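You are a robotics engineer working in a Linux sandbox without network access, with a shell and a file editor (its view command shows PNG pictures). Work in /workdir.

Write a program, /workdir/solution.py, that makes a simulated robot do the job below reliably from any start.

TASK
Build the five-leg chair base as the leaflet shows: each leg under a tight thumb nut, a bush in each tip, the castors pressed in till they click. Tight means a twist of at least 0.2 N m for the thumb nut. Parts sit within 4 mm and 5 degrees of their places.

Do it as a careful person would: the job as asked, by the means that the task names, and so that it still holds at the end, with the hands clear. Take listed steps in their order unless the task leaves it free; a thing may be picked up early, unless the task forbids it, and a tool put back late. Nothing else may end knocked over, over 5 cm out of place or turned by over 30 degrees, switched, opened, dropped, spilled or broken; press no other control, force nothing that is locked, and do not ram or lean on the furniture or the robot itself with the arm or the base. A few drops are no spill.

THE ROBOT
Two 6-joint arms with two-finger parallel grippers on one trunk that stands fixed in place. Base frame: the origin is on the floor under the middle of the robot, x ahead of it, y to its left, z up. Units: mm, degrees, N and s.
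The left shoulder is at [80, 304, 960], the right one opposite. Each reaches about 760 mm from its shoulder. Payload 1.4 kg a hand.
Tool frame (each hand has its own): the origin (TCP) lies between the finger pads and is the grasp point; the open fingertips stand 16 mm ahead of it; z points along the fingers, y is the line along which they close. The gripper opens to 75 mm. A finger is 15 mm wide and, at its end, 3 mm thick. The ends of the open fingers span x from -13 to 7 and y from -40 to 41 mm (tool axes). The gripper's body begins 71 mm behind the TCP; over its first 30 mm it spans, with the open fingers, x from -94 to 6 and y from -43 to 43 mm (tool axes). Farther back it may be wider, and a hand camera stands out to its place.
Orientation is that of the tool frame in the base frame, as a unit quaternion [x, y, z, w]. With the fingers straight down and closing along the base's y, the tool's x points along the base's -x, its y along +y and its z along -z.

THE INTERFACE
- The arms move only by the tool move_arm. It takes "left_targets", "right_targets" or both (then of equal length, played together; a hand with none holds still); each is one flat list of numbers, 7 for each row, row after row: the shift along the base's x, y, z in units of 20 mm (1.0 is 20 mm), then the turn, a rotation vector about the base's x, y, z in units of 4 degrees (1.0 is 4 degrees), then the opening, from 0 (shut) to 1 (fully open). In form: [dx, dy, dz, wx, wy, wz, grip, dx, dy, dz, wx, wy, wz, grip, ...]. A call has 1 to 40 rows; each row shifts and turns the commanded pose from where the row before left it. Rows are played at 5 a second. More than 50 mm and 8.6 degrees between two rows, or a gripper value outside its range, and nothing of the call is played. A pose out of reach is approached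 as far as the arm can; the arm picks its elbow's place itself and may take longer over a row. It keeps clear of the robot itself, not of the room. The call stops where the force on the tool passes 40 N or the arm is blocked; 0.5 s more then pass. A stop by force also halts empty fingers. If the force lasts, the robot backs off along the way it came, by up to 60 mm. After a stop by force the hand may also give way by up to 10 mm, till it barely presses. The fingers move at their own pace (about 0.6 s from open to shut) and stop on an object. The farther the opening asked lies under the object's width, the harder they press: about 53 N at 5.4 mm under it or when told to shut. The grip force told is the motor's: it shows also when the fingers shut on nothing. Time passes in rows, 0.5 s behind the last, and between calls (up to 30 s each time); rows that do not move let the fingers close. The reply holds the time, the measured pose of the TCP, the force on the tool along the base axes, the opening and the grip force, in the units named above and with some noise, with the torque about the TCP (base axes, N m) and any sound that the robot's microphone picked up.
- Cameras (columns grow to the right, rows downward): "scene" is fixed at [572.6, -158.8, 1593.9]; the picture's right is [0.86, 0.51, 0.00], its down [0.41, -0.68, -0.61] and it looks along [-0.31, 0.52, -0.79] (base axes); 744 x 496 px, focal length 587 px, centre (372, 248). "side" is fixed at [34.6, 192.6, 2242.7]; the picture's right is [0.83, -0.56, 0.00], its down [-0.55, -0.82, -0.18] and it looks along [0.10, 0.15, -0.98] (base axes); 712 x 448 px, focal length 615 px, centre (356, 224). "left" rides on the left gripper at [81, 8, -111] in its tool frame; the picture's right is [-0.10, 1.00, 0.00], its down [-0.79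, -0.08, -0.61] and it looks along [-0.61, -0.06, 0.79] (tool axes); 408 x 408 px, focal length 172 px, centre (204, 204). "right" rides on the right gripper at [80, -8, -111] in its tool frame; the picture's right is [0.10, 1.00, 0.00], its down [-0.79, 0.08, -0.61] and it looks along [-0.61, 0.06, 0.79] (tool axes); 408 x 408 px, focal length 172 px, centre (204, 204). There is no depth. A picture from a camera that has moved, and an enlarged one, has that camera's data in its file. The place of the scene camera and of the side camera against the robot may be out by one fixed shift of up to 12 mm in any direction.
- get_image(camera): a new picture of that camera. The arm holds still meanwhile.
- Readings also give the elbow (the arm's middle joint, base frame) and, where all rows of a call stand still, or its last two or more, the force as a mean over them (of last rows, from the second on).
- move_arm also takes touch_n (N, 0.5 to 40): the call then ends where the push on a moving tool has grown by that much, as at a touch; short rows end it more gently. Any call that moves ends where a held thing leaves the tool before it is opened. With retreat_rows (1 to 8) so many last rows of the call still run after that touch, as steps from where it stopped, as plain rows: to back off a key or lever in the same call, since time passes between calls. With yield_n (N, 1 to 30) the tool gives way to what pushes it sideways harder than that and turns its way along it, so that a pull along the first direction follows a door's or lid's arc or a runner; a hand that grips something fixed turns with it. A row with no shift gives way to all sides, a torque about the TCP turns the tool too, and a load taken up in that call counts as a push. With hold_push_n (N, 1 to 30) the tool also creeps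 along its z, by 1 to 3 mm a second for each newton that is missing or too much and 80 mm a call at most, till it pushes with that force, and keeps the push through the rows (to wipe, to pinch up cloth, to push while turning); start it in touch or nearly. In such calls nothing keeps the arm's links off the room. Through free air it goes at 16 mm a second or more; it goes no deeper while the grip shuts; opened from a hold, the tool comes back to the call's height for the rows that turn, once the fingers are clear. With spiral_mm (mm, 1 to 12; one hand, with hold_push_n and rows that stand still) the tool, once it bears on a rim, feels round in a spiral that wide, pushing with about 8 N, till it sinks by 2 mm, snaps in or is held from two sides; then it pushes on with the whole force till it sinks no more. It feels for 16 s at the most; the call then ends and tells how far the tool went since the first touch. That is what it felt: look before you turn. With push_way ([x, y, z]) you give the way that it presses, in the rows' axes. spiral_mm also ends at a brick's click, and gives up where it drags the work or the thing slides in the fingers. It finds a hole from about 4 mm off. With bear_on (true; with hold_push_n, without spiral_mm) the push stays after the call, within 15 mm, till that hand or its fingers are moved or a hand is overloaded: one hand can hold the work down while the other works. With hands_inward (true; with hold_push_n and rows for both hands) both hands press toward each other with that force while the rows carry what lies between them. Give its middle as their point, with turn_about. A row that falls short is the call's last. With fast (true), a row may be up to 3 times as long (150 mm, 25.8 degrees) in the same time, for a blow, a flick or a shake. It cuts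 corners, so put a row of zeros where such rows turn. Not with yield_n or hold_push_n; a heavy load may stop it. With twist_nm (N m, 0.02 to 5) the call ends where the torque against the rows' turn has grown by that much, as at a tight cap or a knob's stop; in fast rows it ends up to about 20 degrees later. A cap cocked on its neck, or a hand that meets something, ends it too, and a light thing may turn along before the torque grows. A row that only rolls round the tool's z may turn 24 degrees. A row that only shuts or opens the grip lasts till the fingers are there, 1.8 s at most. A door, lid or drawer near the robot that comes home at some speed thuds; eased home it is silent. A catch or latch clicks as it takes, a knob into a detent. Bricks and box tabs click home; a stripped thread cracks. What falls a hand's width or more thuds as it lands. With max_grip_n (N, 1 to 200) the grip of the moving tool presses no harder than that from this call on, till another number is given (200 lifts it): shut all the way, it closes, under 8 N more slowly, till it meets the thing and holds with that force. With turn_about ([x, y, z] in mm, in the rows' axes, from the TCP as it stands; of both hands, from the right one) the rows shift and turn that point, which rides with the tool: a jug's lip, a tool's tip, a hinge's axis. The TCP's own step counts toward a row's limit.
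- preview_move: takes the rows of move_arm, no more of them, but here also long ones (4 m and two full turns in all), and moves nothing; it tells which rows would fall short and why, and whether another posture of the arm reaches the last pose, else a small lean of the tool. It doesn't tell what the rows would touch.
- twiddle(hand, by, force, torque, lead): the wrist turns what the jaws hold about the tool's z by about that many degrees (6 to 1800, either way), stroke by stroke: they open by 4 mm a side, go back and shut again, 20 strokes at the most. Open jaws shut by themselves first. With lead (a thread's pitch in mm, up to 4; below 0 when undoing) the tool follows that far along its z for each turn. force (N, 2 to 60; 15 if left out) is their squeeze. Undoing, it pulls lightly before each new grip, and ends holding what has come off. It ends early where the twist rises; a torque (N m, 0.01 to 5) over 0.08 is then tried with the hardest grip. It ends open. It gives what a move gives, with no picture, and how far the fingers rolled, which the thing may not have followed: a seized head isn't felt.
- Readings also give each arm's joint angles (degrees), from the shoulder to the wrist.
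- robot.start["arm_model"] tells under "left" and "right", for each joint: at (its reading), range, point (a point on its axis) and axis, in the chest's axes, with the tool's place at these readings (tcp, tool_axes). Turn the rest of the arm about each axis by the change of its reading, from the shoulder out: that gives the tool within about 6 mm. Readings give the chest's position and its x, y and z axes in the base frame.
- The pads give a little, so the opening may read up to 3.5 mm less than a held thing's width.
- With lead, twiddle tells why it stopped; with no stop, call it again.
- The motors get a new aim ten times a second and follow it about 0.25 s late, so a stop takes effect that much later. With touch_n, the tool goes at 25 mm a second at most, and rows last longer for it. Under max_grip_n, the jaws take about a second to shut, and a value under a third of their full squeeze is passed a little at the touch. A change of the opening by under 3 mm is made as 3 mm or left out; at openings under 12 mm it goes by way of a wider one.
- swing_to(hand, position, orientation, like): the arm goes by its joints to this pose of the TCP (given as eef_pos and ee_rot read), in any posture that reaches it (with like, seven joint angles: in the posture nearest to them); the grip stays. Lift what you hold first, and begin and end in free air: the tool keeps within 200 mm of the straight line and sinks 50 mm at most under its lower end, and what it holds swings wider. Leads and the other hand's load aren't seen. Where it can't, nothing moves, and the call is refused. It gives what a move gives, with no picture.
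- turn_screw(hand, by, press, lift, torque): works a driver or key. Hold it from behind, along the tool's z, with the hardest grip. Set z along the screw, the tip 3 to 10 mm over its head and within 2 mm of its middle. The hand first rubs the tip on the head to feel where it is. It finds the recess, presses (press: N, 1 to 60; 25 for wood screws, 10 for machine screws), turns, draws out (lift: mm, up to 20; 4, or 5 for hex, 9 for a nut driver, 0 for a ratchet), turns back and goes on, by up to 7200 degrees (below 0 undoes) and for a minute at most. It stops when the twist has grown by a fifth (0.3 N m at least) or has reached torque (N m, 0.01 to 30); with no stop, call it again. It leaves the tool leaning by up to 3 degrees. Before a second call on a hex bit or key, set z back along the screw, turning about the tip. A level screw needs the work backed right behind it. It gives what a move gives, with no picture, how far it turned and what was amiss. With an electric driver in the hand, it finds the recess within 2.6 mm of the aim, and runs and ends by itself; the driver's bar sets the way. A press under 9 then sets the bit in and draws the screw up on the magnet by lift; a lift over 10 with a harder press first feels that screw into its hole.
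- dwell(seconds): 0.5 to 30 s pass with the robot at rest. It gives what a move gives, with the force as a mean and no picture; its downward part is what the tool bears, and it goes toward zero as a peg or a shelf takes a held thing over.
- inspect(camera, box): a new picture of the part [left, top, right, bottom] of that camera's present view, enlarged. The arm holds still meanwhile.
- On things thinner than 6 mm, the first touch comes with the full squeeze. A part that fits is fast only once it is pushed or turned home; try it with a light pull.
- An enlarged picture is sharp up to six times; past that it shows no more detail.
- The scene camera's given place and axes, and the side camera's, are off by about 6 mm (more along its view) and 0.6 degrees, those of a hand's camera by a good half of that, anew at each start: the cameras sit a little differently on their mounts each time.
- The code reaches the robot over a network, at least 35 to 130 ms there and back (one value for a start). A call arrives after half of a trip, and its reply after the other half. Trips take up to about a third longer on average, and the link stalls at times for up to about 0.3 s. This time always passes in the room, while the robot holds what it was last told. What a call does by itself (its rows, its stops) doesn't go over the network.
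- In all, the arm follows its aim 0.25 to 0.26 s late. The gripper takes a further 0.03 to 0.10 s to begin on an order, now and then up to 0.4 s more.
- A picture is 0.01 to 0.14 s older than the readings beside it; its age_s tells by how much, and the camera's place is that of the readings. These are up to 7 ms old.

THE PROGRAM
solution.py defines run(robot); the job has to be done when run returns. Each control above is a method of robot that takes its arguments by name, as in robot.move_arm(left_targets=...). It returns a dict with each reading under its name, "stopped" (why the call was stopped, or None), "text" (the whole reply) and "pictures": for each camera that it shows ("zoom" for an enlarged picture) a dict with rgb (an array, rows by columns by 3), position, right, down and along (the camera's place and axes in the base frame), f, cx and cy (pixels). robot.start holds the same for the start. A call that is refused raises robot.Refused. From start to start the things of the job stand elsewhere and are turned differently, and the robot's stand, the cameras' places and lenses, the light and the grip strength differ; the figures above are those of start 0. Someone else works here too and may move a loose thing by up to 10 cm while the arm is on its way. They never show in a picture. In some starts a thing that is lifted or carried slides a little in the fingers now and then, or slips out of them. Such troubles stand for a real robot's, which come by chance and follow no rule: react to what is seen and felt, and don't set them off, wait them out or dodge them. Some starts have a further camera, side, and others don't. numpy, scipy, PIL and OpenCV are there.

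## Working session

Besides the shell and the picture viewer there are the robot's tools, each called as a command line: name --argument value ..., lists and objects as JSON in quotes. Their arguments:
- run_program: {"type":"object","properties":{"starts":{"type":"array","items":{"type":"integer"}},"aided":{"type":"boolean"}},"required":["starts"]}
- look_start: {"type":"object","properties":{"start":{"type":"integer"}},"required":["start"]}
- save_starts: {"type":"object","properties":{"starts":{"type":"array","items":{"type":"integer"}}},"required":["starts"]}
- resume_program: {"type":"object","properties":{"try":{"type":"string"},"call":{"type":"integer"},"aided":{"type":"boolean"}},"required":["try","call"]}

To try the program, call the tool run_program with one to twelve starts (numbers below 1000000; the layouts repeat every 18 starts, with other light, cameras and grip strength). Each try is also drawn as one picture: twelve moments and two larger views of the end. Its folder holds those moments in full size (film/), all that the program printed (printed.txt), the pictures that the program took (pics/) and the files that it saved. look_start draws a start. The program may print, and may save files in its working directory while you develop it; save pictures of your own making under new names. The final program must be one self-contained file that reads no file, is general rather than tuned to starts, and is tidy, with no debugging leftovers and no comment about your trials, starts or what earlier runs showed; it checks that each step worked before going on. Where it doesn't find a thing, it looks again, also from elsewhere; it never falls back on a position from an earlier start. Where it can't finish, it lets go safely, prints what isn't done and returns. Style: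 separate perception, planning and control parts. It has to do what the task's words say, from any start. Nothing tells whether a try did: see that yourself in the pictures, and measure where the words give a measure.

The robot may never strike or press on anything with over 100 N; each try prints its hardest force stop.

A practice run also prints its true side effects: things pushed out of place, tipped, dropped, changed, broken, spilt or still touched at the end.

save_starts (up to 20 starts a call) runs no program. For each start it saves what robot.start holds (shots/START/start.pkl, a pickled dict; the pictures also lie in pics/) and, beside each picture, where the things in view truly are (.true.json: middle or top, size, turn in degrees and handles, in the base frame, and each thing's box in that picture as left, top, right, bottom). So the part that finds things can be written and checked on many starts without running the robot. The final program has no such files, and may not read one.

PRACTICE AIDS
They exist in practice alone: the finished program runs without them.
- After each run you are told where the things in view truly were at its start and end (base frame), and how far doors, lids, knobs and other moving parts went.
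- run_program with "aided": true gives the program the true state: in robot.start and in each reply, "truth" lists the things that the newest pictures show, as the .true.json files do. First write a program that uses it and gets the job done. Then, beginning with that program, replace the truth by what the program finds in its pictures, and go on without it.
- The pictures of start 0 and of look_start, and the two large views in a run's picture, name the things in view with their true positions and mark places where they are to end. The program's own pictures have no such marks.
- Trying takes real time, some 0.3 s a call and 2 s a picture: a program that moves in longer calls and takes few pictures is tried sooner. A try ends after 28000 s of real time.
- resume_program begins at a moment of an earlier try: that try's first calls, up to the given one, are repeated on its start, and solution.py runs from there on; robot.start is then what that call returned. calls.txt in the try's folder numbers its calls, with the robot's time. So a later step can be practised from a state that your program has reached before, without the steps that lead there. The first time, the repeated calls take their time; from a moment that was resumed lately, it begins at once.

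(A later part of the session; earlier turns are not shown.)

```bash
cd /workdir; cat m/25_errors.py m/30_vision.py
```

```text
class ArmErrors:
    """Where the tool and its camera truly are for given joint readings.

    The values are the shift and turn of the arm's foot, the offsets of the six
    joints, the shift and turn of the camera on its mount, and the sag of the big
    and of the small joints. A sense tells, from -1 to 1, which way each joint last moved.
    """

    LIKELY = np.r_[np.zeros(18), 0.05, 0.45]
    SPREAD = np.r_[[8.0] * 3, [0.7] * 3, [2.0] * 6, [3.5] * 3, [0.5] * 3, 0.03, 0.15]
    BACKLASH = np.array([0.12, 0.07, 0.04, 0.03, 0.08, 0.06])
    SCATTER = np.diag([0.7] * 3 + [0.12] * 3) ** 2

    def __init__(self, side, stated_mount):
        self.side, self.stated_mount = side, stated_mount
        self.values, self.covariance = self.LIKELY.copy(), np.diag(self.SPREAD ** 2)
        self.sightings = []

    def _foot(self, values):
        return nudge(values[:6], shoulder(self.side))

    def _deviation(self, values, torques, sense):
        return values[6:12] + np.r_[0, values[[18, 18, 19, 19]], 0] * torques - self.BACKLASH * sense

    def mount(self, values=None):
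        values = self.values if values is None else values
        return nudge(values[12:18], self.stated_mount[:3, 3]) @ self.stated_mount

    def links(self, joints, sense=0.0):
        true_joints = joints + self._deviation(self.values, gravity_torques(self.side, joints), sense)
        return self._foot(self.values) @ np.array(link_poses(self.side, true_joints))

    def joints_for(self, tool, sense=0.0):
        """The readings at which the tool truly has this pose or these poses."""
        joints = backward(self.side, inverse(self._foot(self.values)) @ tool)
        return joints - self._deviation(self.values, gravity_torques(self.side, joints), sense)

    def _cameras(self, values, joints, sense):
        """Camera poses for rows of readings; a row of NaN stands for the tool's own frame."""
        true_joints = joints + self._deviation(values, gravity_torques(self.side, joints), sense)
        tools = self._foot(values) @ forward(self.side, true_joints)
        return np.where(np.isnan(tools[:, :1, 3:]), np.eye(4), tools) @ self.mount(values)

    def _slopes(self, joints, sense):
        cameras = self._cameras(self.values, joints, sense)
        slopes = [difference(self._cameras(self.values + step, joints, sense), cameras) / step.sum()
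                  for step in np.diag(self.SPREAD) * 1e-3]
        return cameras, np.stack(slopes, -1)

    def camera_covariance(self, joints, sense):
        slopes = self._slopes(joints[None], sense[None])[1][0]
        return slopes @ self.covariance @ slopes.T + self.SCATTER

    def learn(self, joints, sense, camera_pose, covariance):
        """Takes in where the camera was found at these readings, and fits all sightings anew."""
        self.sightings.append((joints, sense, camera_pose, np.linalg.inv(covariance)))
        joints, sense, found, weights = (np.array(column) for column in zip(*self.sightings))
        for turn in range(6):
            cameras, slopes = self._slopes(joints, sense)
            misses = difference(found, cameras)
            surprise = np.einsum("ni,nij,nj->n", misses, weights, misses)
            trust = weights / (1 + (turn > 1) * surprise / 15)[:, None, None]
            self.covariance = np.linalg.inv(np.diag(self.SPREAD ** -2)
                                            + np.einsum("nia,nij,njb->ab", slopes, trust, slopes))
            self.values = self.values + self.covariance @ (
                np.einsum("nia,nij,nj->a", slopes, trust, misses) + (self.LIKELY - self.values) / self.SPREAD ** 2)

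# =============================================================================
# Perception: fitting models to the edges in pictures
# =============================================================================

class Camera:
    """The pose of a camera (x right, y down, z ahead), shared by its pictures."""

    def __init__(self, pose):
        self.pose = np.array(pose)

    @property
    def position(self):
        return self.pose[:3, 3]


class Lens:
    """What a camera covers when its picture is not enlarged."""

    def __init__(self, picture):
        self.focal, self.centre = picture["f"], np.array([picture["cx"], picture["cy"]])
        self.size = np.array(picture["rgb"].shape[1::-1])

    def box_round(self, point, radius):
        """The part of the picture that holds a ball round this point (camera frame), if any."""
        pixel = self.centre + self.focal * point[:2] / max(point[2], 1e-3)
        if (pixel < 0).any() or (pixel > self.size).any():
            return None
        share = np.clip(2 * radius * self.focal * length(point) / point[2] ** 2 / self.size.min(), 1 / 6, 1)
        corner = np.clip(pixel - share * self.size / 2, 0, (1 - share) * self.size)
        return np.r_[corner, corner + share * self.size].tolist()


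def stated_camera_pose(picture):
    axes = np.array([picture["right"], picture["down"], picture["along"]], float).T
    return make_pose(picture["position"], Rotation.from_matrix(axes).as_matrix())


class View:
    """One picture, with its brightness and warmth (red over blue) on a log scale."""

    def __init__(self, picture, camera):
        self.camera, self.rgb = camera, picture["rgb"]
        self.focal, self.centre = picture["f"], np.array([picture["cx"], picture["cy"]])
        self.size = np.array(self.rgb.shape[1::-1])
        logs = np.log(self.rgb.astype(np.float32) + 20)
        channels = np.dstack([logs.mean(2), 1.2 * (logs[..., 0] - logs[..., 2])])
        self.channels = cv2.GaussianBlur(channels, (0, 0), 0.7)
        self.hidden = np.zeros(self.rgb.shape[:2], np.uint8)
        self._responses = {}

    def local(self, points):
        return (points - self.camera.position) @ self.camera.pose[:3, :3]

    def project(self, points):
        """Pixel places of points; those behind the camera land far outside."""
        local = self.local(points)
        return self.centre + self.focal * local[..., :2] / np.maximum(local[..., 2:], 1e-3)

    def on_level(self, pixels, height):
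        """The points at that height which show at these pixels."""
        flat = (np.asarray(pixels, float) - self.centre) / self.focal
        rays = np.concatenate([flat, np.ones_like(flat[..., :1])], -1) @ self.camera.pose[:3, :3].T
        drop = np.minimum(rays[..., 2:], -1e-3)
        return self.camera.position + rays * (height - self.camera.position[2]) / drop

    def scale(self, point):
        """Pixels to a millimetre at that point."""
        return self.focal / max(self.local(point)[2], 20.0)

    def shows(self, pixels, border=0):
        inside = ((pixels >= border) & (pixels < self.size - border)).all(-1)
        cells = np.where(inside[..., None], pixels, 0).astype(int)
        return inside & (self.hidden[cells[..., 1], cells[..., 0]] == 0)

    def sample(self, image, pixels):
        """Values of an image of this view's size at pixel places (rows of places)."""
        places = np.clip(pixels - 0.5, -1e4, 1e4).astype(np.float32)
        return cv2.remap(image, places[..., 0], places[..., 1], cv2.INTER_LINEAR,
                         borderMode=cv2.BORDER_REPLICATE)

    def hide(self, corners, margin):
        """Marks the convex hull of these points, widened by margin (mm), as hidden."""
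        corners = corners[self.local(corners)[:, 2] > 15]
        if len(corners) >= 3:
            hull = cv2.convexHull(np.clip(self.project(corners), -3e4, 3e4).astype(np.int32))
            cv2.fillConvexPoly(self.hidden, hull, 1)
            cv2.polylines(self.hidden, [hull], True, 1,
                          int(np.clip(2 * margin * self.scale(corners.mean(0)), 1, 200)))

    def responses(self, tolerance):
        """For eight directions, how surely an edge of that direction lies within tolerance (pixels)."""
        if tolerance not in self._responses:
            slopes = [cv2.Sobel(self.channels, cv2.CV_32F, dx, 1 - dx, scale=0.125) for dx in (1, 0)]
            across = [length(slopes[0] * np.cos(a) + slopes[1] * np.sin(a)).astype(np.float32)
                      for a in np.radians(22.5 * np.arange(8))]
            disc = cv2.getStructuringElement(cv2.MORPH_ELLIPSE, (tolerance | 1, tolerance | 1))
            layers = []
            for k in range(8):
                strength = np.clip((across[k] - 1.6 * across[k - 4] - 0.01) / 0.035, 0, 1) * (self.hidden == 0)
                strength = cv2.GaussianBlur(cv2.dilate(strength, disc), (0, 0), 0.4 * tolerance)
                layers.append(strength - 0.7 * cv2.blur(strength, (8 * tolerance + 9,) * 2))
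            self._responses[tolerance] = np.array(layers)
        return self._responses[tolerance]

    def agreement(self, points, tangents, tolerance):
        """How well edge points (any array of them) lie on edges; 0 where they do not show."""
        pixels, _, normals = edge_normals(self, points, tangents)
        shown = self.shows(pixels)
        cells = np.where(shown[..., None], pixels, 0).astype(int)
        directions = np.round(heading(normals) / 22.5).astype(int) % 8
        return self.responses(tolerance)[directions, cells[..., 1], cells[..., 0]] * shown


def blocked(points, eye, solids):
    """Which of the points lie behind or inside one of the solids, seen from eye."""
    result = np.zeros(len(points), bool)
    rays = eye - points
    sights = unit(rays)
    for pose, half, is_round in solids:
        offsets = pose[:3, 3] - points
        along = np.maximum((offsets * sights).sum(1), 0)
        near = np.flatnonzero(~result & ((offsets ** 2).sum(1) - along ** 2 < half @ half))
        if not len(near):
            continue
        starts, ways = -offsets[near] @ pose[:3, :3], rays[near] @ pose[:3, :3]
        ways[abs(ways) < 1e-9] = 1e-9
        size = half - 0.2
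        ends = np.stack([(-size - starts) / ways, (size - starts) / ways])
        enter, leave = ends.min(0).max(1), ends.max(0).min(1)
        if is_round:
            a, b = (ways[:, :2] ** 2).sum(1), (starts[:, :2] * ways[:, :2]).sum(1)
            root = np.sqrt(np.maximum(b * b - a * ((starts[:, :2] ** 2).sum(1) - size[0] ** 2), 0))
            enter, leave = np.maximum(enter, (-b - root) / a), np.minimum(leave, (root - b) / a)
        result[near] = (leave > np.maximum(enter, 0)) & (enter < 1)
    return result


def visible_edges(view, body, solids):
    """Edge points and tangents of a body, in its own frame, that show in a view."""
    points, tangents = body.shape.edges(transform(inverse(body.pose), view.camera.position))
    placed = transform(body.pose, points)
    keep = np.flatnonzero(view.shows(view.project(placed), 3))
    keep = keep[~blocked(placed[keep], view.camera.position, solids)]
    return points[keep], tangents[keep]


def edge_normals(view, points, tangents):
    pixels = view.project(points)
    along = unit(view.project(points + 0.1 * tangents) - pixels)
    return pixels, along, np.stack([-along[..., 1], along[..., 0]], -1)


def match_edges(view, points, tangents, reach):
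    """For each model point the edge within reach (pixels) across it: place, normal, weight."""
    pixels, along, normals = edge_normals(view, points, tangents)
    steps = np.arange(-reach - 1, reach + 1.1, 0.5)
    lines = pixels[:, None] + steps[:, None] * normals[:, None]
    profiles = sum(view.sample(view.channels, lines + aside * along[:, None]) for aside in (-1.5, 0, 1.5)) / 3
    slopes, steps = length(profiles[:, 2:] - profiles[:, :-2]), steps[2:-2]
    before, middle, after = slopes[:, :-2], slopes[:, 1:-1], slopes[:, 2:]
    merit = (middle >= before) * (middle >= after) * np.sqrt(middle) * np.exp(-1.4 * (steps / reach) ** 2)
    best = np.arange(len(points)), merit.argmax(1)
    bend = np.minimum(before[best] - 2 * middle[best] + after[best], -1e-9)
    offsets = steps[best[1]] + np.clip(0.25 * (before[best] - after[best]) / bend, -0.5, 0.5)
    weights = np.clip((middle[best] - 0.02) / 0.05, 0, 1) * (merit[best] > 0)
    return pixels + offsets[:, None] * normals, normals, weights


def loosely(shift_mm, turn_deg):
    return np.diag([shift_mm] * 3 + [turn_deg] * 3).astype(float)


def sliding(shift_mm, turn_deg):
    return np.diag([shift_mm, shift_mm, 0, 0, 0, turn_deg]).astype(float)


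class Fit:
    """Moves cameras and bodies until the bodies' edges lie on those in the views.

    freedom maps each camera or body that may move to a 6 x 6 matrix whose columns
    are its likely shifts and turns. Bodies under screens only hide others.
    """

    EDGE_NOISE, SHAPE_NOISE = 0.6, 0.3          # pixels and mm

    def __init__(self, views, bodies, freedom, reaches, screens=()):
        self.views, self.bodies = views, bodies
        self.screens = [body for body in screens if body not in bodies]
        self.columns = {thing: slice(6 * k, 6 * k + 6) for k, thing in enumerate(freedom)}
        self.freedom, self.starts = freedom, {thing: thing.pose for thing in freedom}
        self.state = np.zeros(6 * len(freedom))
        self.information = np.eye(len(self.state))
        for number, reach in enumerate(reaches):
            if number % 2 == 0:
                self._choose_edges()
            matches = self._match(reach)
            for _ in range(3 if freedom else 0):
                self._step(matches, reach)
        self._rate(self._match(2.5))

    def _choose_edges(self):
        solids = [solid for body in self.bodies + self.screens for solid in body.solids()]
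        edges = [(view, body, *visible_edges(view, body, solids))
                 for view in self.views for body in self.bodies]
        self.edges = [entry for entry in edges if len(entry[2])]

    def _match(self, reach):
        return [match_edges(view, transform(body.pose, points), tangents @ body.pose[:3, :3].T, reach)
                for view, body, points, tangents in self.edges]

    def _step(self, matches, reach):
        information, pull = np.eye(len(self.state)), self.state.copy()
        for (view, body, points, _), (places, normals, weights) in zip(self.edges, matches):
            placed = transform(body.pose, points)
            local = view.local(placed)
            misses = ((view.project(placed) - places) * normals).sum(1)
            slopes = np.c_[normals, -(normals * local[:, :2]).sum(1) / local[:, 2]]
            slopes = (slopes * view.focal / local[:, 2:]) @ view.camera.pose[:3, :3].T
            rows = np.zeros((len(points), len(self.state)))
            for thing, sign in ((body, 1), (view.camera, -1)):
                if thing in self.freedom:
                    turns = np.radians(np.cross(placed - thing.position, slopes))
                    rows[:, self.columns[thing]] = sign * np.c_[slopes, turns] @ self.freedom[thing]
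            noise = np.hypot(self.EDGE_NOISE, self.SHAPE_NOISE * view.focal / local[:, 2])
            weights = weights / (1 + (misses / np.maximum(noise, reach / 4)) ** 2) / noise ** 2
            information += rows.T @ (rows * weights[:, None])
            pull += rows.T @ (weights * misses)
        self.state -= np.linalg.solve(information, pull)
        self.information = information
        for thing, start in self.starts.items():
            thing.pose = nudge(self.freedom[thing] @ self.state[self.columns[thing]], start[:3, 3]) @ start

    def _rate(self, matches):
        self.seen = {body: 0 for body in self.bodies}
        self.hits = {body: 0.0 for body in self.bodies}
        for (view, body, points, _), (places, _, weights) in zip(self.edges, matches):
            misses = length(view.project(transform(body.pose, points)) - places)
            tolerance = 0.9 + 0.2 * view.scale(body.position)
            self.seen[body] += len(points)
            self.hits[body] += (weights * (misses < tolerance)).sum()

    def support(self, body=None):
        """The share of a body's visible edge points (or of all) that lie on an edge."""
        bodies = self.bodies if body is None else [body]
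        return sum(self.hits[b] for b in bodies) / max(sum(self.seen[b] for b in bodies), 1)

    def covariance(self, thing):
        columns, freedom = self.columns[thing], self.freedom[thing]
        return freedom @ np.linalg.inv(self.information)[columns, columns] @ freedom.T



def grid(*axes):
    """All combinations of the values of the axes, as one array for each axis."""
    return [values.ravel() for values in np.meshgrid(*axes)]


def find_camera(view, bodies, covariance):
    """Fits a view's camera to known bodies, after a search over its turn if that is unsure."""
    camera, start = view.camera, view.camera.pose
    reach = min(2.5 * np.sqrt(np.diag(covariance)[3:].max()), 8.0)
    if reach > 1.5:
        solids = [solid for body in bodies for solid in body.solids()]
        edges = [(body.pose, *visible_edges(view, body, solids)) for body in bodies]
        points = np.concatenate([transform(pose, points) for pose, points, _ in edges])[::2]
        tangents = np.concatenate([tangents @ pose[:3, :3].T for pose, _, tangents in edges])[::2]
        steps = np.arange(-reach, reach + 0.1, 1.3)
        turns = Rotation.from_rotvec(np.transpose(grid(steps, steps, steps)), degrees=True).as_matrix()
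        scores = view.agreement((points - camera.position) @ turns + camera.position, tangents @ turns, 4).sum(1)
        starts = [make_pose(camera.position, turns[k] @ start[:3, :3]) for k in np.argsort(-scores)[[0, 3, 9]]]
        freedom = loosely(12, 2)
    else:
        starts, freedom = [start], 2 * np.linalg.cholesky(covariance)
    results = []
    for camera.pose in starts:
        results.append((Fit([view], bodies, {camera: freedom}, (9, 7, 5, 4, 3, 2, 2)), camera.pose))
    fit, camera.pose = max(results, key=lambda result: sum(result[0].hits.values()))
    return fit
```

```bash
cd /workdir; cat m/60_control.py; cat x/common.py; cat devrun.py build.py
```

```text
# =============================================================================
# Control
# =============================================================================

class Trouble(Exception):
    """A step could not be done as planned."""


class Arm:
    """One arm: its readings, its true pose and its moves.

    Friction makes a joint trail its command by LAG, and load by a bias that is
    learnt on the way, so every path is played with that much lead. Steps too small
    for that are made by short kicks of the command.
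    """

    LAG = np.array([0.33, 1.3, 0.75, 0.62, 0.57, 0.53])
    KICK_YIELD = np.array([0.6, 0.5, 0.65, 0.35, 0.33, 0.4])
    ROW_SHIFT, ROW_TURN, MAX_ROWS = 48.0, 8.3, 40

    def __init__(self, robot, side, picture):
        self.robot, self.side, self.lens = robot, side, Lens(picture)
        self.take_readings(robot.start)
        self.command, self.grip = forward(side, self.joints), self.width
        self.errors = ArmErrors(side, inverse(self.command) @ stated_camera_pose(picture))
        self.sense, self.correction = np.zeros(6), np.eye(4)
        self.bias = np.array([0.0, -0.3, 0.0, 0.0, 0.0, 0.0])
        self.kick_threshold = np.outer([1.7, 1.7], self.LAG)

    # ---- readings and true poses

    def take_readings(self, reply):
        joints, position, quaternion, force, moment = (
            np.array(reply[f"{self.side}_{name}"], float)
            for name in ("joint angles", "eef_pos", "ee_rot", "contact_force", "moment"))
        joints = np.delete(joints, 2)
        pose = make_pose(position, Rotation.from_quat(quaternion).as_matrix())
        weights = np.array([1.0, 1.0, 1.0, 0.5, 0.5, 0.5])
        slopes = jacobian(self.side, joints) * weights[:, None]
        miss = difference(pose, forward(self.side, joints)) * weights
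        self.joints = joints + np.linalg.solve(slopes.T @ slopes + np.eye(6), slopes.T @ miss)
        self.force, self.moment = force, moment
        self.width, self.squeeze = reply[f"{self.side}_grip_width"], reply[f"{self.side}_finger_force"]

    def tool_at(self, joints):
        return self.correction @ self.errors.links(joints, self.sense)[-1]

    @property
    def tool(self):
        return self.tool_at(self.joints)

    def joints_for(self, tool):
        return self.errors.joints_for(inverse(self.correction) @ tool)

    def correct(self, camera):
        """Takes the camera's fitted pose as the truth round about here."""
        self.correction = camera.pose @ inverse(self.tool @ self.errors.mount()) @ self.correction

    # ---- pictures

    def view(self, picture, camera=None):
        """A view of this arm's camera, in which the hand itself is hidden."""
        view = View(picture, camera or Camera(self.tool @ self.errors.mount()))
        for corners in hand_hulls(self.width):
            view.hide(transform(view.camera.pose @ inverse(self.errors.mount()), corners), 1.0)
        return view

    def look(self):
        return self.view(self.robot.get_image(camera=self.side)["pictures"][self.side])

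    def look_at(self, point, radius, camera=None):
        """An enlarged view round a point, or None where the camera does not cover it."""
        camera = camera or Camera(self.tool @ self.errors.mount())
        box = self.lens.box_round(transform(inverse(camera.pose), point), radius)
        return box and self.view(self.robot.inspect(camera=self.side, box=box)["pictures"]["zoom"], camera)

    # ---- moves

    def call(self, name, **options):
        reply = getattr(self.robot, name)(**options)
        self.take_readings(reply)
        return reply

    def send(self, commands, grip=None, **options):
        """Plays commanded joint angles, a row for each, and returns the last reply."""
        self.grip = float(np.clip(self.grip if grip is None else grip, 0, FULL_OPENING))
        rows, poses = [], [self.command]
        for goal in forward(self.side, commands):
            step = difference(goal, poses[-1])
            count = int(max(length(step[:3]) / self.ROW_SHIFT, length(step[3:]) / self.ROW_TURN)) + 1
            rows += [np.r_[step[:3] / 20 / count, step[3:] / 4 / count, self.grip / FULL_OPENING]] * count
            poses.append(goal)
        for first in range(0, len(rows), self.MAX_ROWS):
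            targets = np.concatenate(rows[first:first + self.MAX_ROWS]).tolist()
            reply = self.call("move_arm", **{f"{self.side}_targets": targets}, **options)
            if reply["stopped"]:
                self.command = self._command_after_stop(np.array(poses), reply["stopped"])
                return reply
        self.command = poses[-1]
        return reply

    def _command_after_stop(self, poses, reason):
        """A stop leaves the command on the played line, as far along as the tool got, or at the tool."""
        read = forward(self.side, self.joints)
        if "line" not in reason:
            return read
        shares = np.linspace(0, 1, 10)[:, None, None, None]
        poses = (poses[:-1] * (1 - shares) + poses[1:] * shares).reshape(-1, 4, 4)
        misses = difference(poses, read)
        nearest = poses[(length(misses[:, :3]) + length(misses[:, 3:])).argmin()]
        return make_pose(nearest[:3, 3], Rotation.from_matrix(nearest[:3, :3]).as_matrix())

    def follow(self, path, grip=None, rest=2, free=True, **options):
        """Moves along a path of joint readings; a move through free air refines the bias."""
        commands, joints, run = [], self.joints, np.zeros(6)
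        for target in path:
            step, joints = target - joints, target
            self.sense = np.clip(self.sense + step / 0.1, -1, 1)
            run = np.where(run * step < 0, 0, run) + step
            commands.append(target + self.bias + self.LAG * np.clip(run / 0.1, -1, 1))
        reply = self.send(commands + commands[-1:] * rest, grip, **options)
        if free and rest >= 2 and not reply["stopped"]:
            self.bias = self.bias + 0.4 * (abs(run) > 1.2) * np.clip(joints - self.joints, -0.8, 0.8)
        return reply

    def set_grip(self, grip, rows=3, **options):
        """Opens or shuts the fingers while the joints are left at ease."""
        return self.send([self.joints + self.bias] * rows, grip, **options)

    def line(self, goal, step=12.0):
        """Joint readings along the straight line from the tool's true pose to the goal."""
        start = self.tool
        way = difference(goal, start)
        count = int(max(length(way[:3]), 4 * length(way[3:])) / step) + 1
        joints = self.joints_for(np.array([blend(start, goal, k / count) for k in range(count + 1)]))
        if np.isnan(joints).any():
            raise Trouble("out of reach")
        sense = np.clip(self.sense + (joints[-1] - joints[0]) / 0.1, -1, 1)
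        return joints[1:] + ArmErrors.BACKLASH * sense

    def arc(self, goal):
        """Joint readings evenly spaced from the present ones to the goal's."""
        count = int(abs(goal - self.joints).max() / 5) + 1
        return self.joints + np.linspace(0, 1, count + 1)[1:, None] * (goal - self.joints)

    def kick(self, steps):
        """Shifts joints by fractions of a degree, and learns how hard a kick that takes."""
        before, ways, kicked = self.joints, (steps > 0).astype(int), np.flatnonzero(steps)
        ease = before + self.bias
        push = np.sign(steps) * self.kick_threshold[ways, np.arange(6)] + steps / self.KICK_YIELD
        self.send([ease, ease + push, ease])
        moved = self.joints - before
        short = np.sign(steps) * (steps - moved) / self.KICK_YIELD
        self.kick_threshold[ways[kicked], kicked] += 0.5 * np.clip(short, -0.6, 0.6)[kicked]
        self.kick_threshold = np.clip(self.kick_threshold, 0.7 * self.LAG, 4 * self.LAG)
        self.sense = np.clip(self.sense + np.where(steps != 0, moved, 0) / 0.1, -1, 1)

    def dip_angle(self, point, height):
        """The turn of the shoulder alone that takes a point (tool frame) to that height."""
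        angle = 0.0
        for _ in range(3):
            joints = self.joints + angle * np.eye(6)[1]
            place = transform(self.tool_at(joints), point)
            angle += (height - place[2]) / jacobian(self.side, joints, place)[2, 1]
        return angle

    def dip(self, point, height, push=0.0, **options):
        """Lowers or lifts by the shoulder alone, so that the other joints stay exactly put."""
        angle = self.dip_angle(point, height)
        lever = abs(jacobian(self.side, self.joints)[2, 1]) * 0.0573
        lead = np.sign(angle) * self.LAG[1] + push * lever / 1.4
        ease, count = self.joints + self.bias, int(abs(angle) / 0.6) + 1
        turns = np.r_[0, lead * 0.7, lead + np.linspace(0, angle, count + 1)[1:], lead + angle]
        self.sense[1] = np.sign(angle)
        return self.send(ease + turns[:, None] * np.eye(6)[1], **options)

    def trim(self, goal, point, tolerance, yaw_matters=True):
        """Kicks the joints till a dip would take the point (tool frame) through its place at the goal."""
        target = transform(goal, point)
        for _ in range(10):
            joints = self.joints + self.dip_angle(point, target[2]) * np.eye(6)[1]
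            tool = self.tool_at(joints)
            miss = np.r_[target - transform(tool, point), difference(goal, tool)[3:]]
            weights = np.array([1, 1, 10, 0.4, 0.4, 0.6 * yaw_matters + 0.01])
            coarse = length(miss[:2]) > 1.2 or length(miss[3:] * weights[3:]) > 0.6
            if length(miss[:2]) < tolerance and not coarse:
                return True
            costs = np.array([0.3, 0.01, 0.6, 0.2, 0.2, 0.3] if coarse else [1e3, 0.01, 1e3, 0.2, 0.2, 1e3])
            slopes = jacobian(self.side, joints, transform(tool, point)) * weights[:, None]
            steps = np.linalg.solve(slopes.T @ slopes + np.diag(costs ** 2), slopes.T @ (miss * weights))
            steps[1] = 0
            self.kick(np.where(abs(steps) > [0.06, 1, 0.15, 0.03, 0.04, 0.15], np.clip(0.85 * steps, -0.8, 0.8), 0))
        return False
def hand_pose(p,yaw,tilt=0,tdir=None):
    if tdir is None: tdir=yaw
    return shift(*p)@turn_z(tdir)@turn_y(-tilt)@turn_z(yaw-tdir)@FINGERS_DOWN
def goto(a,T,**k):
    a.correction=np.eye(4);q=a.errors.joints_for(T);assert not np.isnan(q).any(),'reach'
    return a.follow(a.arc(q),**k)
def lin(a,T,step=12,**k): return a.follow(a.line(T,step),**k)
def show(a,tag,r=None,goal=None):
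    P(tag,'#%d'%(len(R.log)-1),'t%.0f'%R.last['time_s'],a.tool[:3,3],'' if goal is None else 'err '+str(difference(a.tool,goal)),'F',a.force,'M',a.moment,'w %.1f/%.0f'%(a.width,a.squeeze),*([l[:150] for l in extra(r) if 'allow a turn' not in l] if r else []))
def calibrate(a,bodies,poses):
    for T in poses:
        goto(a,T,rest=3);v=a.look();pred=v.camera.pose
        f=find_camera(v,bodies,a.errors.camera_covariance(a.joints,a.sense))
        P('cal',a.side,'%.2f'%f.support(),sum(f.seen.values()),difference(v.camera.pose,pred))
        if f.support()>.5: a.errors.learn(a.joints,a.sense,v.camera.pose,4*f.covariance(v.camera)+ArmErrors.SCATTER)
        v=View(R.last['pictures'][a.side],Camera(a.errors.mount()));f=Fit([v],[Body('fingers',np.eye(4),finger_shape(a.width))],{v.camera:loosely(6,1)},(8,6,4,3,2,2))
        P('  fing','%.2f'%f.support(),difference(v.camera.pose,a.errors.mount()))
        if f.support()>.7: a.errors.learn(np.full(6,np.nan),np.zeros(6),v.camera.pose,4*f.covariance(v.camera)+ArmErrors.SCATTER)
    P(a.errors.values)
def tour(a,target):
    out=[];S=shoulder(a.side);h0=heading(target-S)
    for r,dh,z,yaw,tilt,tdir in[(340,0,930,0,0,0),(380,25,900,-70,0,0),(400,-20,900,70,0,0),(440,0,880,20,30,0),(360,15,900,-30,25,-90),(300,-15,940,40,20,90),(450,0,860,-60,0,0),(330,0,860,0,0,0)]:
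        h=h0+dh;out.append(hand_pose([S[0]+r*np.cos(np.radians(h)),S[1]+r*np.sin(np.radians(h)),z],h+yaw,tilt,h+tdir))
    return out
def setup(R):
    T=R.start['truth'];h=np.array(T[0]['centre'])
    board=Body('board',shift(h[0],h[1],749));hub=Body('hub',shift(h[0]+12.8,h[1],749)@turn_z(180))
    arms={s:Arm(R,s,R.start['pictures'][s]) for s in MIRROR}
    return board,hub,arms['left'],arms['right']
def checkpoint(name,obj):
    pickle.dump((len(R.log)-1,obj),open(f'ck_{name}.pkl','wb'));P('CHECKPOINT',name,len(R.log)-1)
def state(a): return {k:v for k,v in vars(a).items() if k not in('robot','errors','lens')},vars(a.errors),vars(a.lens)
def restore(st):
    a=Arm.__new__(Arm);a.robot=R;vars(a).update(st[0]);a.errors=ArmErrors.__new__(ArmErrors);vars(a.errors).update(st[1]);a.lens=Lens.__new__(Lens);vars(a.lens).update(st[2]);return a

_follow=Arm.follow
def follow(self,path,*a,**k):
    q0=self.joints;b0=self.bias;r=_follow(self,path,*a,**k)
    R.log[-1][1]['dev']=dict(side=self.side,q0=q0,bias=b0,path=np.array(path),q=self.joints,sense=self.sense,cmd=backward(self.side,self.command));return r
Arm.follow=follow
_kick=Arm.kick
def kick(self,steps):
    q0=self.joints;_kick(self,steps);R.log[-1][1]['kick']=(steps,self.joints-q0)
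    if VERB: P('   kick',steps,self.joints-q0)
Arm.kick=kick;VERB=1
def overlay(view,bodies,scale=1,screens=()):
    im=view.rgb.copy()
    im=cv2.resize(im,None,fx=scale,fy=scale,interpolation=cv2.INTER_CUBIC);S=[s for b in list(bodies)+list(screens) for s in b.solids()]
    col={'board':(0,255,255),'hub':(255,0,255),'leg':(0,255,0),'nut':(255,0,0),'bush':(0,0,255),'castor':(255,255,0)}
    for b in bodies:
        Q,_=visible_edges(view,b,S)
        for u in view.project(transform(b.pose,Q))*scale-.5: cv2.circle(im,(int(u[0]*16),int(u[1]*16)),14,col.get(b.kind,(255,0,0)),-1,cv2.LINE_AA,4)
    return im
def snap(tag,views,bodies):
    cv2.imwrite(f'o{len(R.log)-1:03d}_{tag}.png',np.hstack([overlay(v,bodies) for v in views])[...,::-1])
def observe(a,bodies,free,spots,tag='o',held=None,reaches=(8,6,4,3,2,2)):
    v=a.look();V=[v]+[w for w in(a.look_at(p,r,v.camera) for p,r in spots) if w]
    fr={v.camera:np.linalg.cholesky(a.errors.camera_covariance(a.joints,a.sense)),**free};old={b:b.pose for b in fr}
    Fit(V[:1],bodies,fr,reaches);f=Fit(V,bodies,fr,(10,7,5,3,2,2));a.correct(v.camera);snap(tag,V,bodies)
    P('obs',tag,'#%d'%(len(R.log)-1),*['| %s %s %s'%(getattr(b,'kind','cam'),'%.2f'%f.support(b) if b in bodies else '',difference(b.pose,old[b])) for b in fr]);return f
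def truth(name,k=0):
    T=[t for t in R.last['truth'] if name in t['name']];return T

def resume(path):
    n,obj=pickle.load(open(path,'rb'));return obj
VERB=0
def insert(L,B,part,goal,point,entry,free,spots,yaw=True,off=(0,0),hover=4,depth=5,tol=.5):
    """goal(): seated pose of the part; entry: height above the seat at which it meets the rim"""
    grasp=inverse(L.tool)@part.pose
    def see(tag):
        nonlocal grasp
        part.pose=L.tool@grasp;observe(L,B,free(),spots(),tag);grasp=inverse(L.tool)@part.pose
        P('   off',transform(part.pose,point)-transform(goal(),point),difference(part.pose,goal())[3:],'in hand',grasp[:3,3],grasp[:3,2])
    T=lambda h:shift(off[0],off[1],h)@goal()@inverse(grasp)
    lin(L,T(entry+14),8);see('high')
    lin(L,T(entry+hover),4);show(L,'hover',None,T(entry+hover))
    for k in range(4):
        see('hover');n=len(R.log);ok=L.trim(T(entry),transform(grasp,point),tol,yaw)
        if len(R.log)==n: break
    L.dip(transform(grasp,point),transform(goal(),point)[2]+entry-depth,push=2);show(L,'dip');see('dip')
    return grasp
def load(path):
    sl,sr,poses=resume(path)[:3];L,Rt=restore(sl),restore(sr)
    kinds=['board','hub']+['leg']*5+['nut','bush','castor']
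    return L,Rt,[Body(k,p) for k,p in zip(kinds,poses)]
def yawof(T): return heading(-T[:3,0])
def about(p,a,dz=0): return shift(p[0],p[1],dz)@turn_z(a)@shift(-p[0],-p[1],0)
def anchor(a):
    T=forward(a.side,a.joints+a.bias);r=a.call('swing_to',hand=a.side,position=T[:3,3].tolist(),orientation=Rotation.from_matrix(T[:3,:3]).as_quat().tolist());a.command=T;show(a,'anchor',r)
def tr(*names):
    R.get_image(camera='side');return [(t['centre'],t['yaw'],t['tilt']) for n in names for t in [t for t in R.last['truth'] if n in t['name']][:1]]
import pickle,time,traceback,re,os
np.set_printoptions(precision=2,suppress=True,linewidth=190)
class Logged:
    def __init__(s,robot):
        s.r=robot;s.start=robot.start;s.Refused=robot.Refused;s.log=[('start',{},s.slim(robot.start))];s.last=dict(robot.start)
    def slim(s,r):
        r=dict(r)
        if 'pictures' in r: r['pictures']={k:{a:b for a,b in dict(p).items() if a!='rgb'} for k,p in r['pictures'].items()}
        return r
    def __getattr__(s,name):
        if name.startswith('_'): raise AttributeError(name)
        def call(**k):
            try: r=getattr(s.r,name)(**k)
            except s.Refused as e:
                s.log.append((name,k,{'refused':str(e)}));raise
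            s.log.append((name,k,s.slim(r)));s.last.update(r);return r
        return call
_out=[]
def P(*v):
    if not _out: _out.append(open('out.txt','w',buffering=1))
    print(*v,file=_out[0])
def extra(r): return [l for l in r['text'].split('\n') if not re.match(r'(left_|right_|chest|time_s)',l)]
def run(robot):
    global R
    R=Logged(robot)
    try: main(R)
    except Exception: P(traceback.format_exc());print(traceback.format_exc()[-600:])
    finally: pickle.dump(R.log,open('log.pkl','wb'))
import sys,glob,os
src=''.join(open(f).read() for f in sorted(glob.glob('/workdir/m/*.py')))
if len(sys.argv)>1: src+='\n'+open('/workdir/devrun.py').read()+'\n'+''.join(open(f).read()+'\n' for f in sys.argv[1:])
open('/workdir/solution.py','w').write(src)
compile(src,'solution.py','exec')
```

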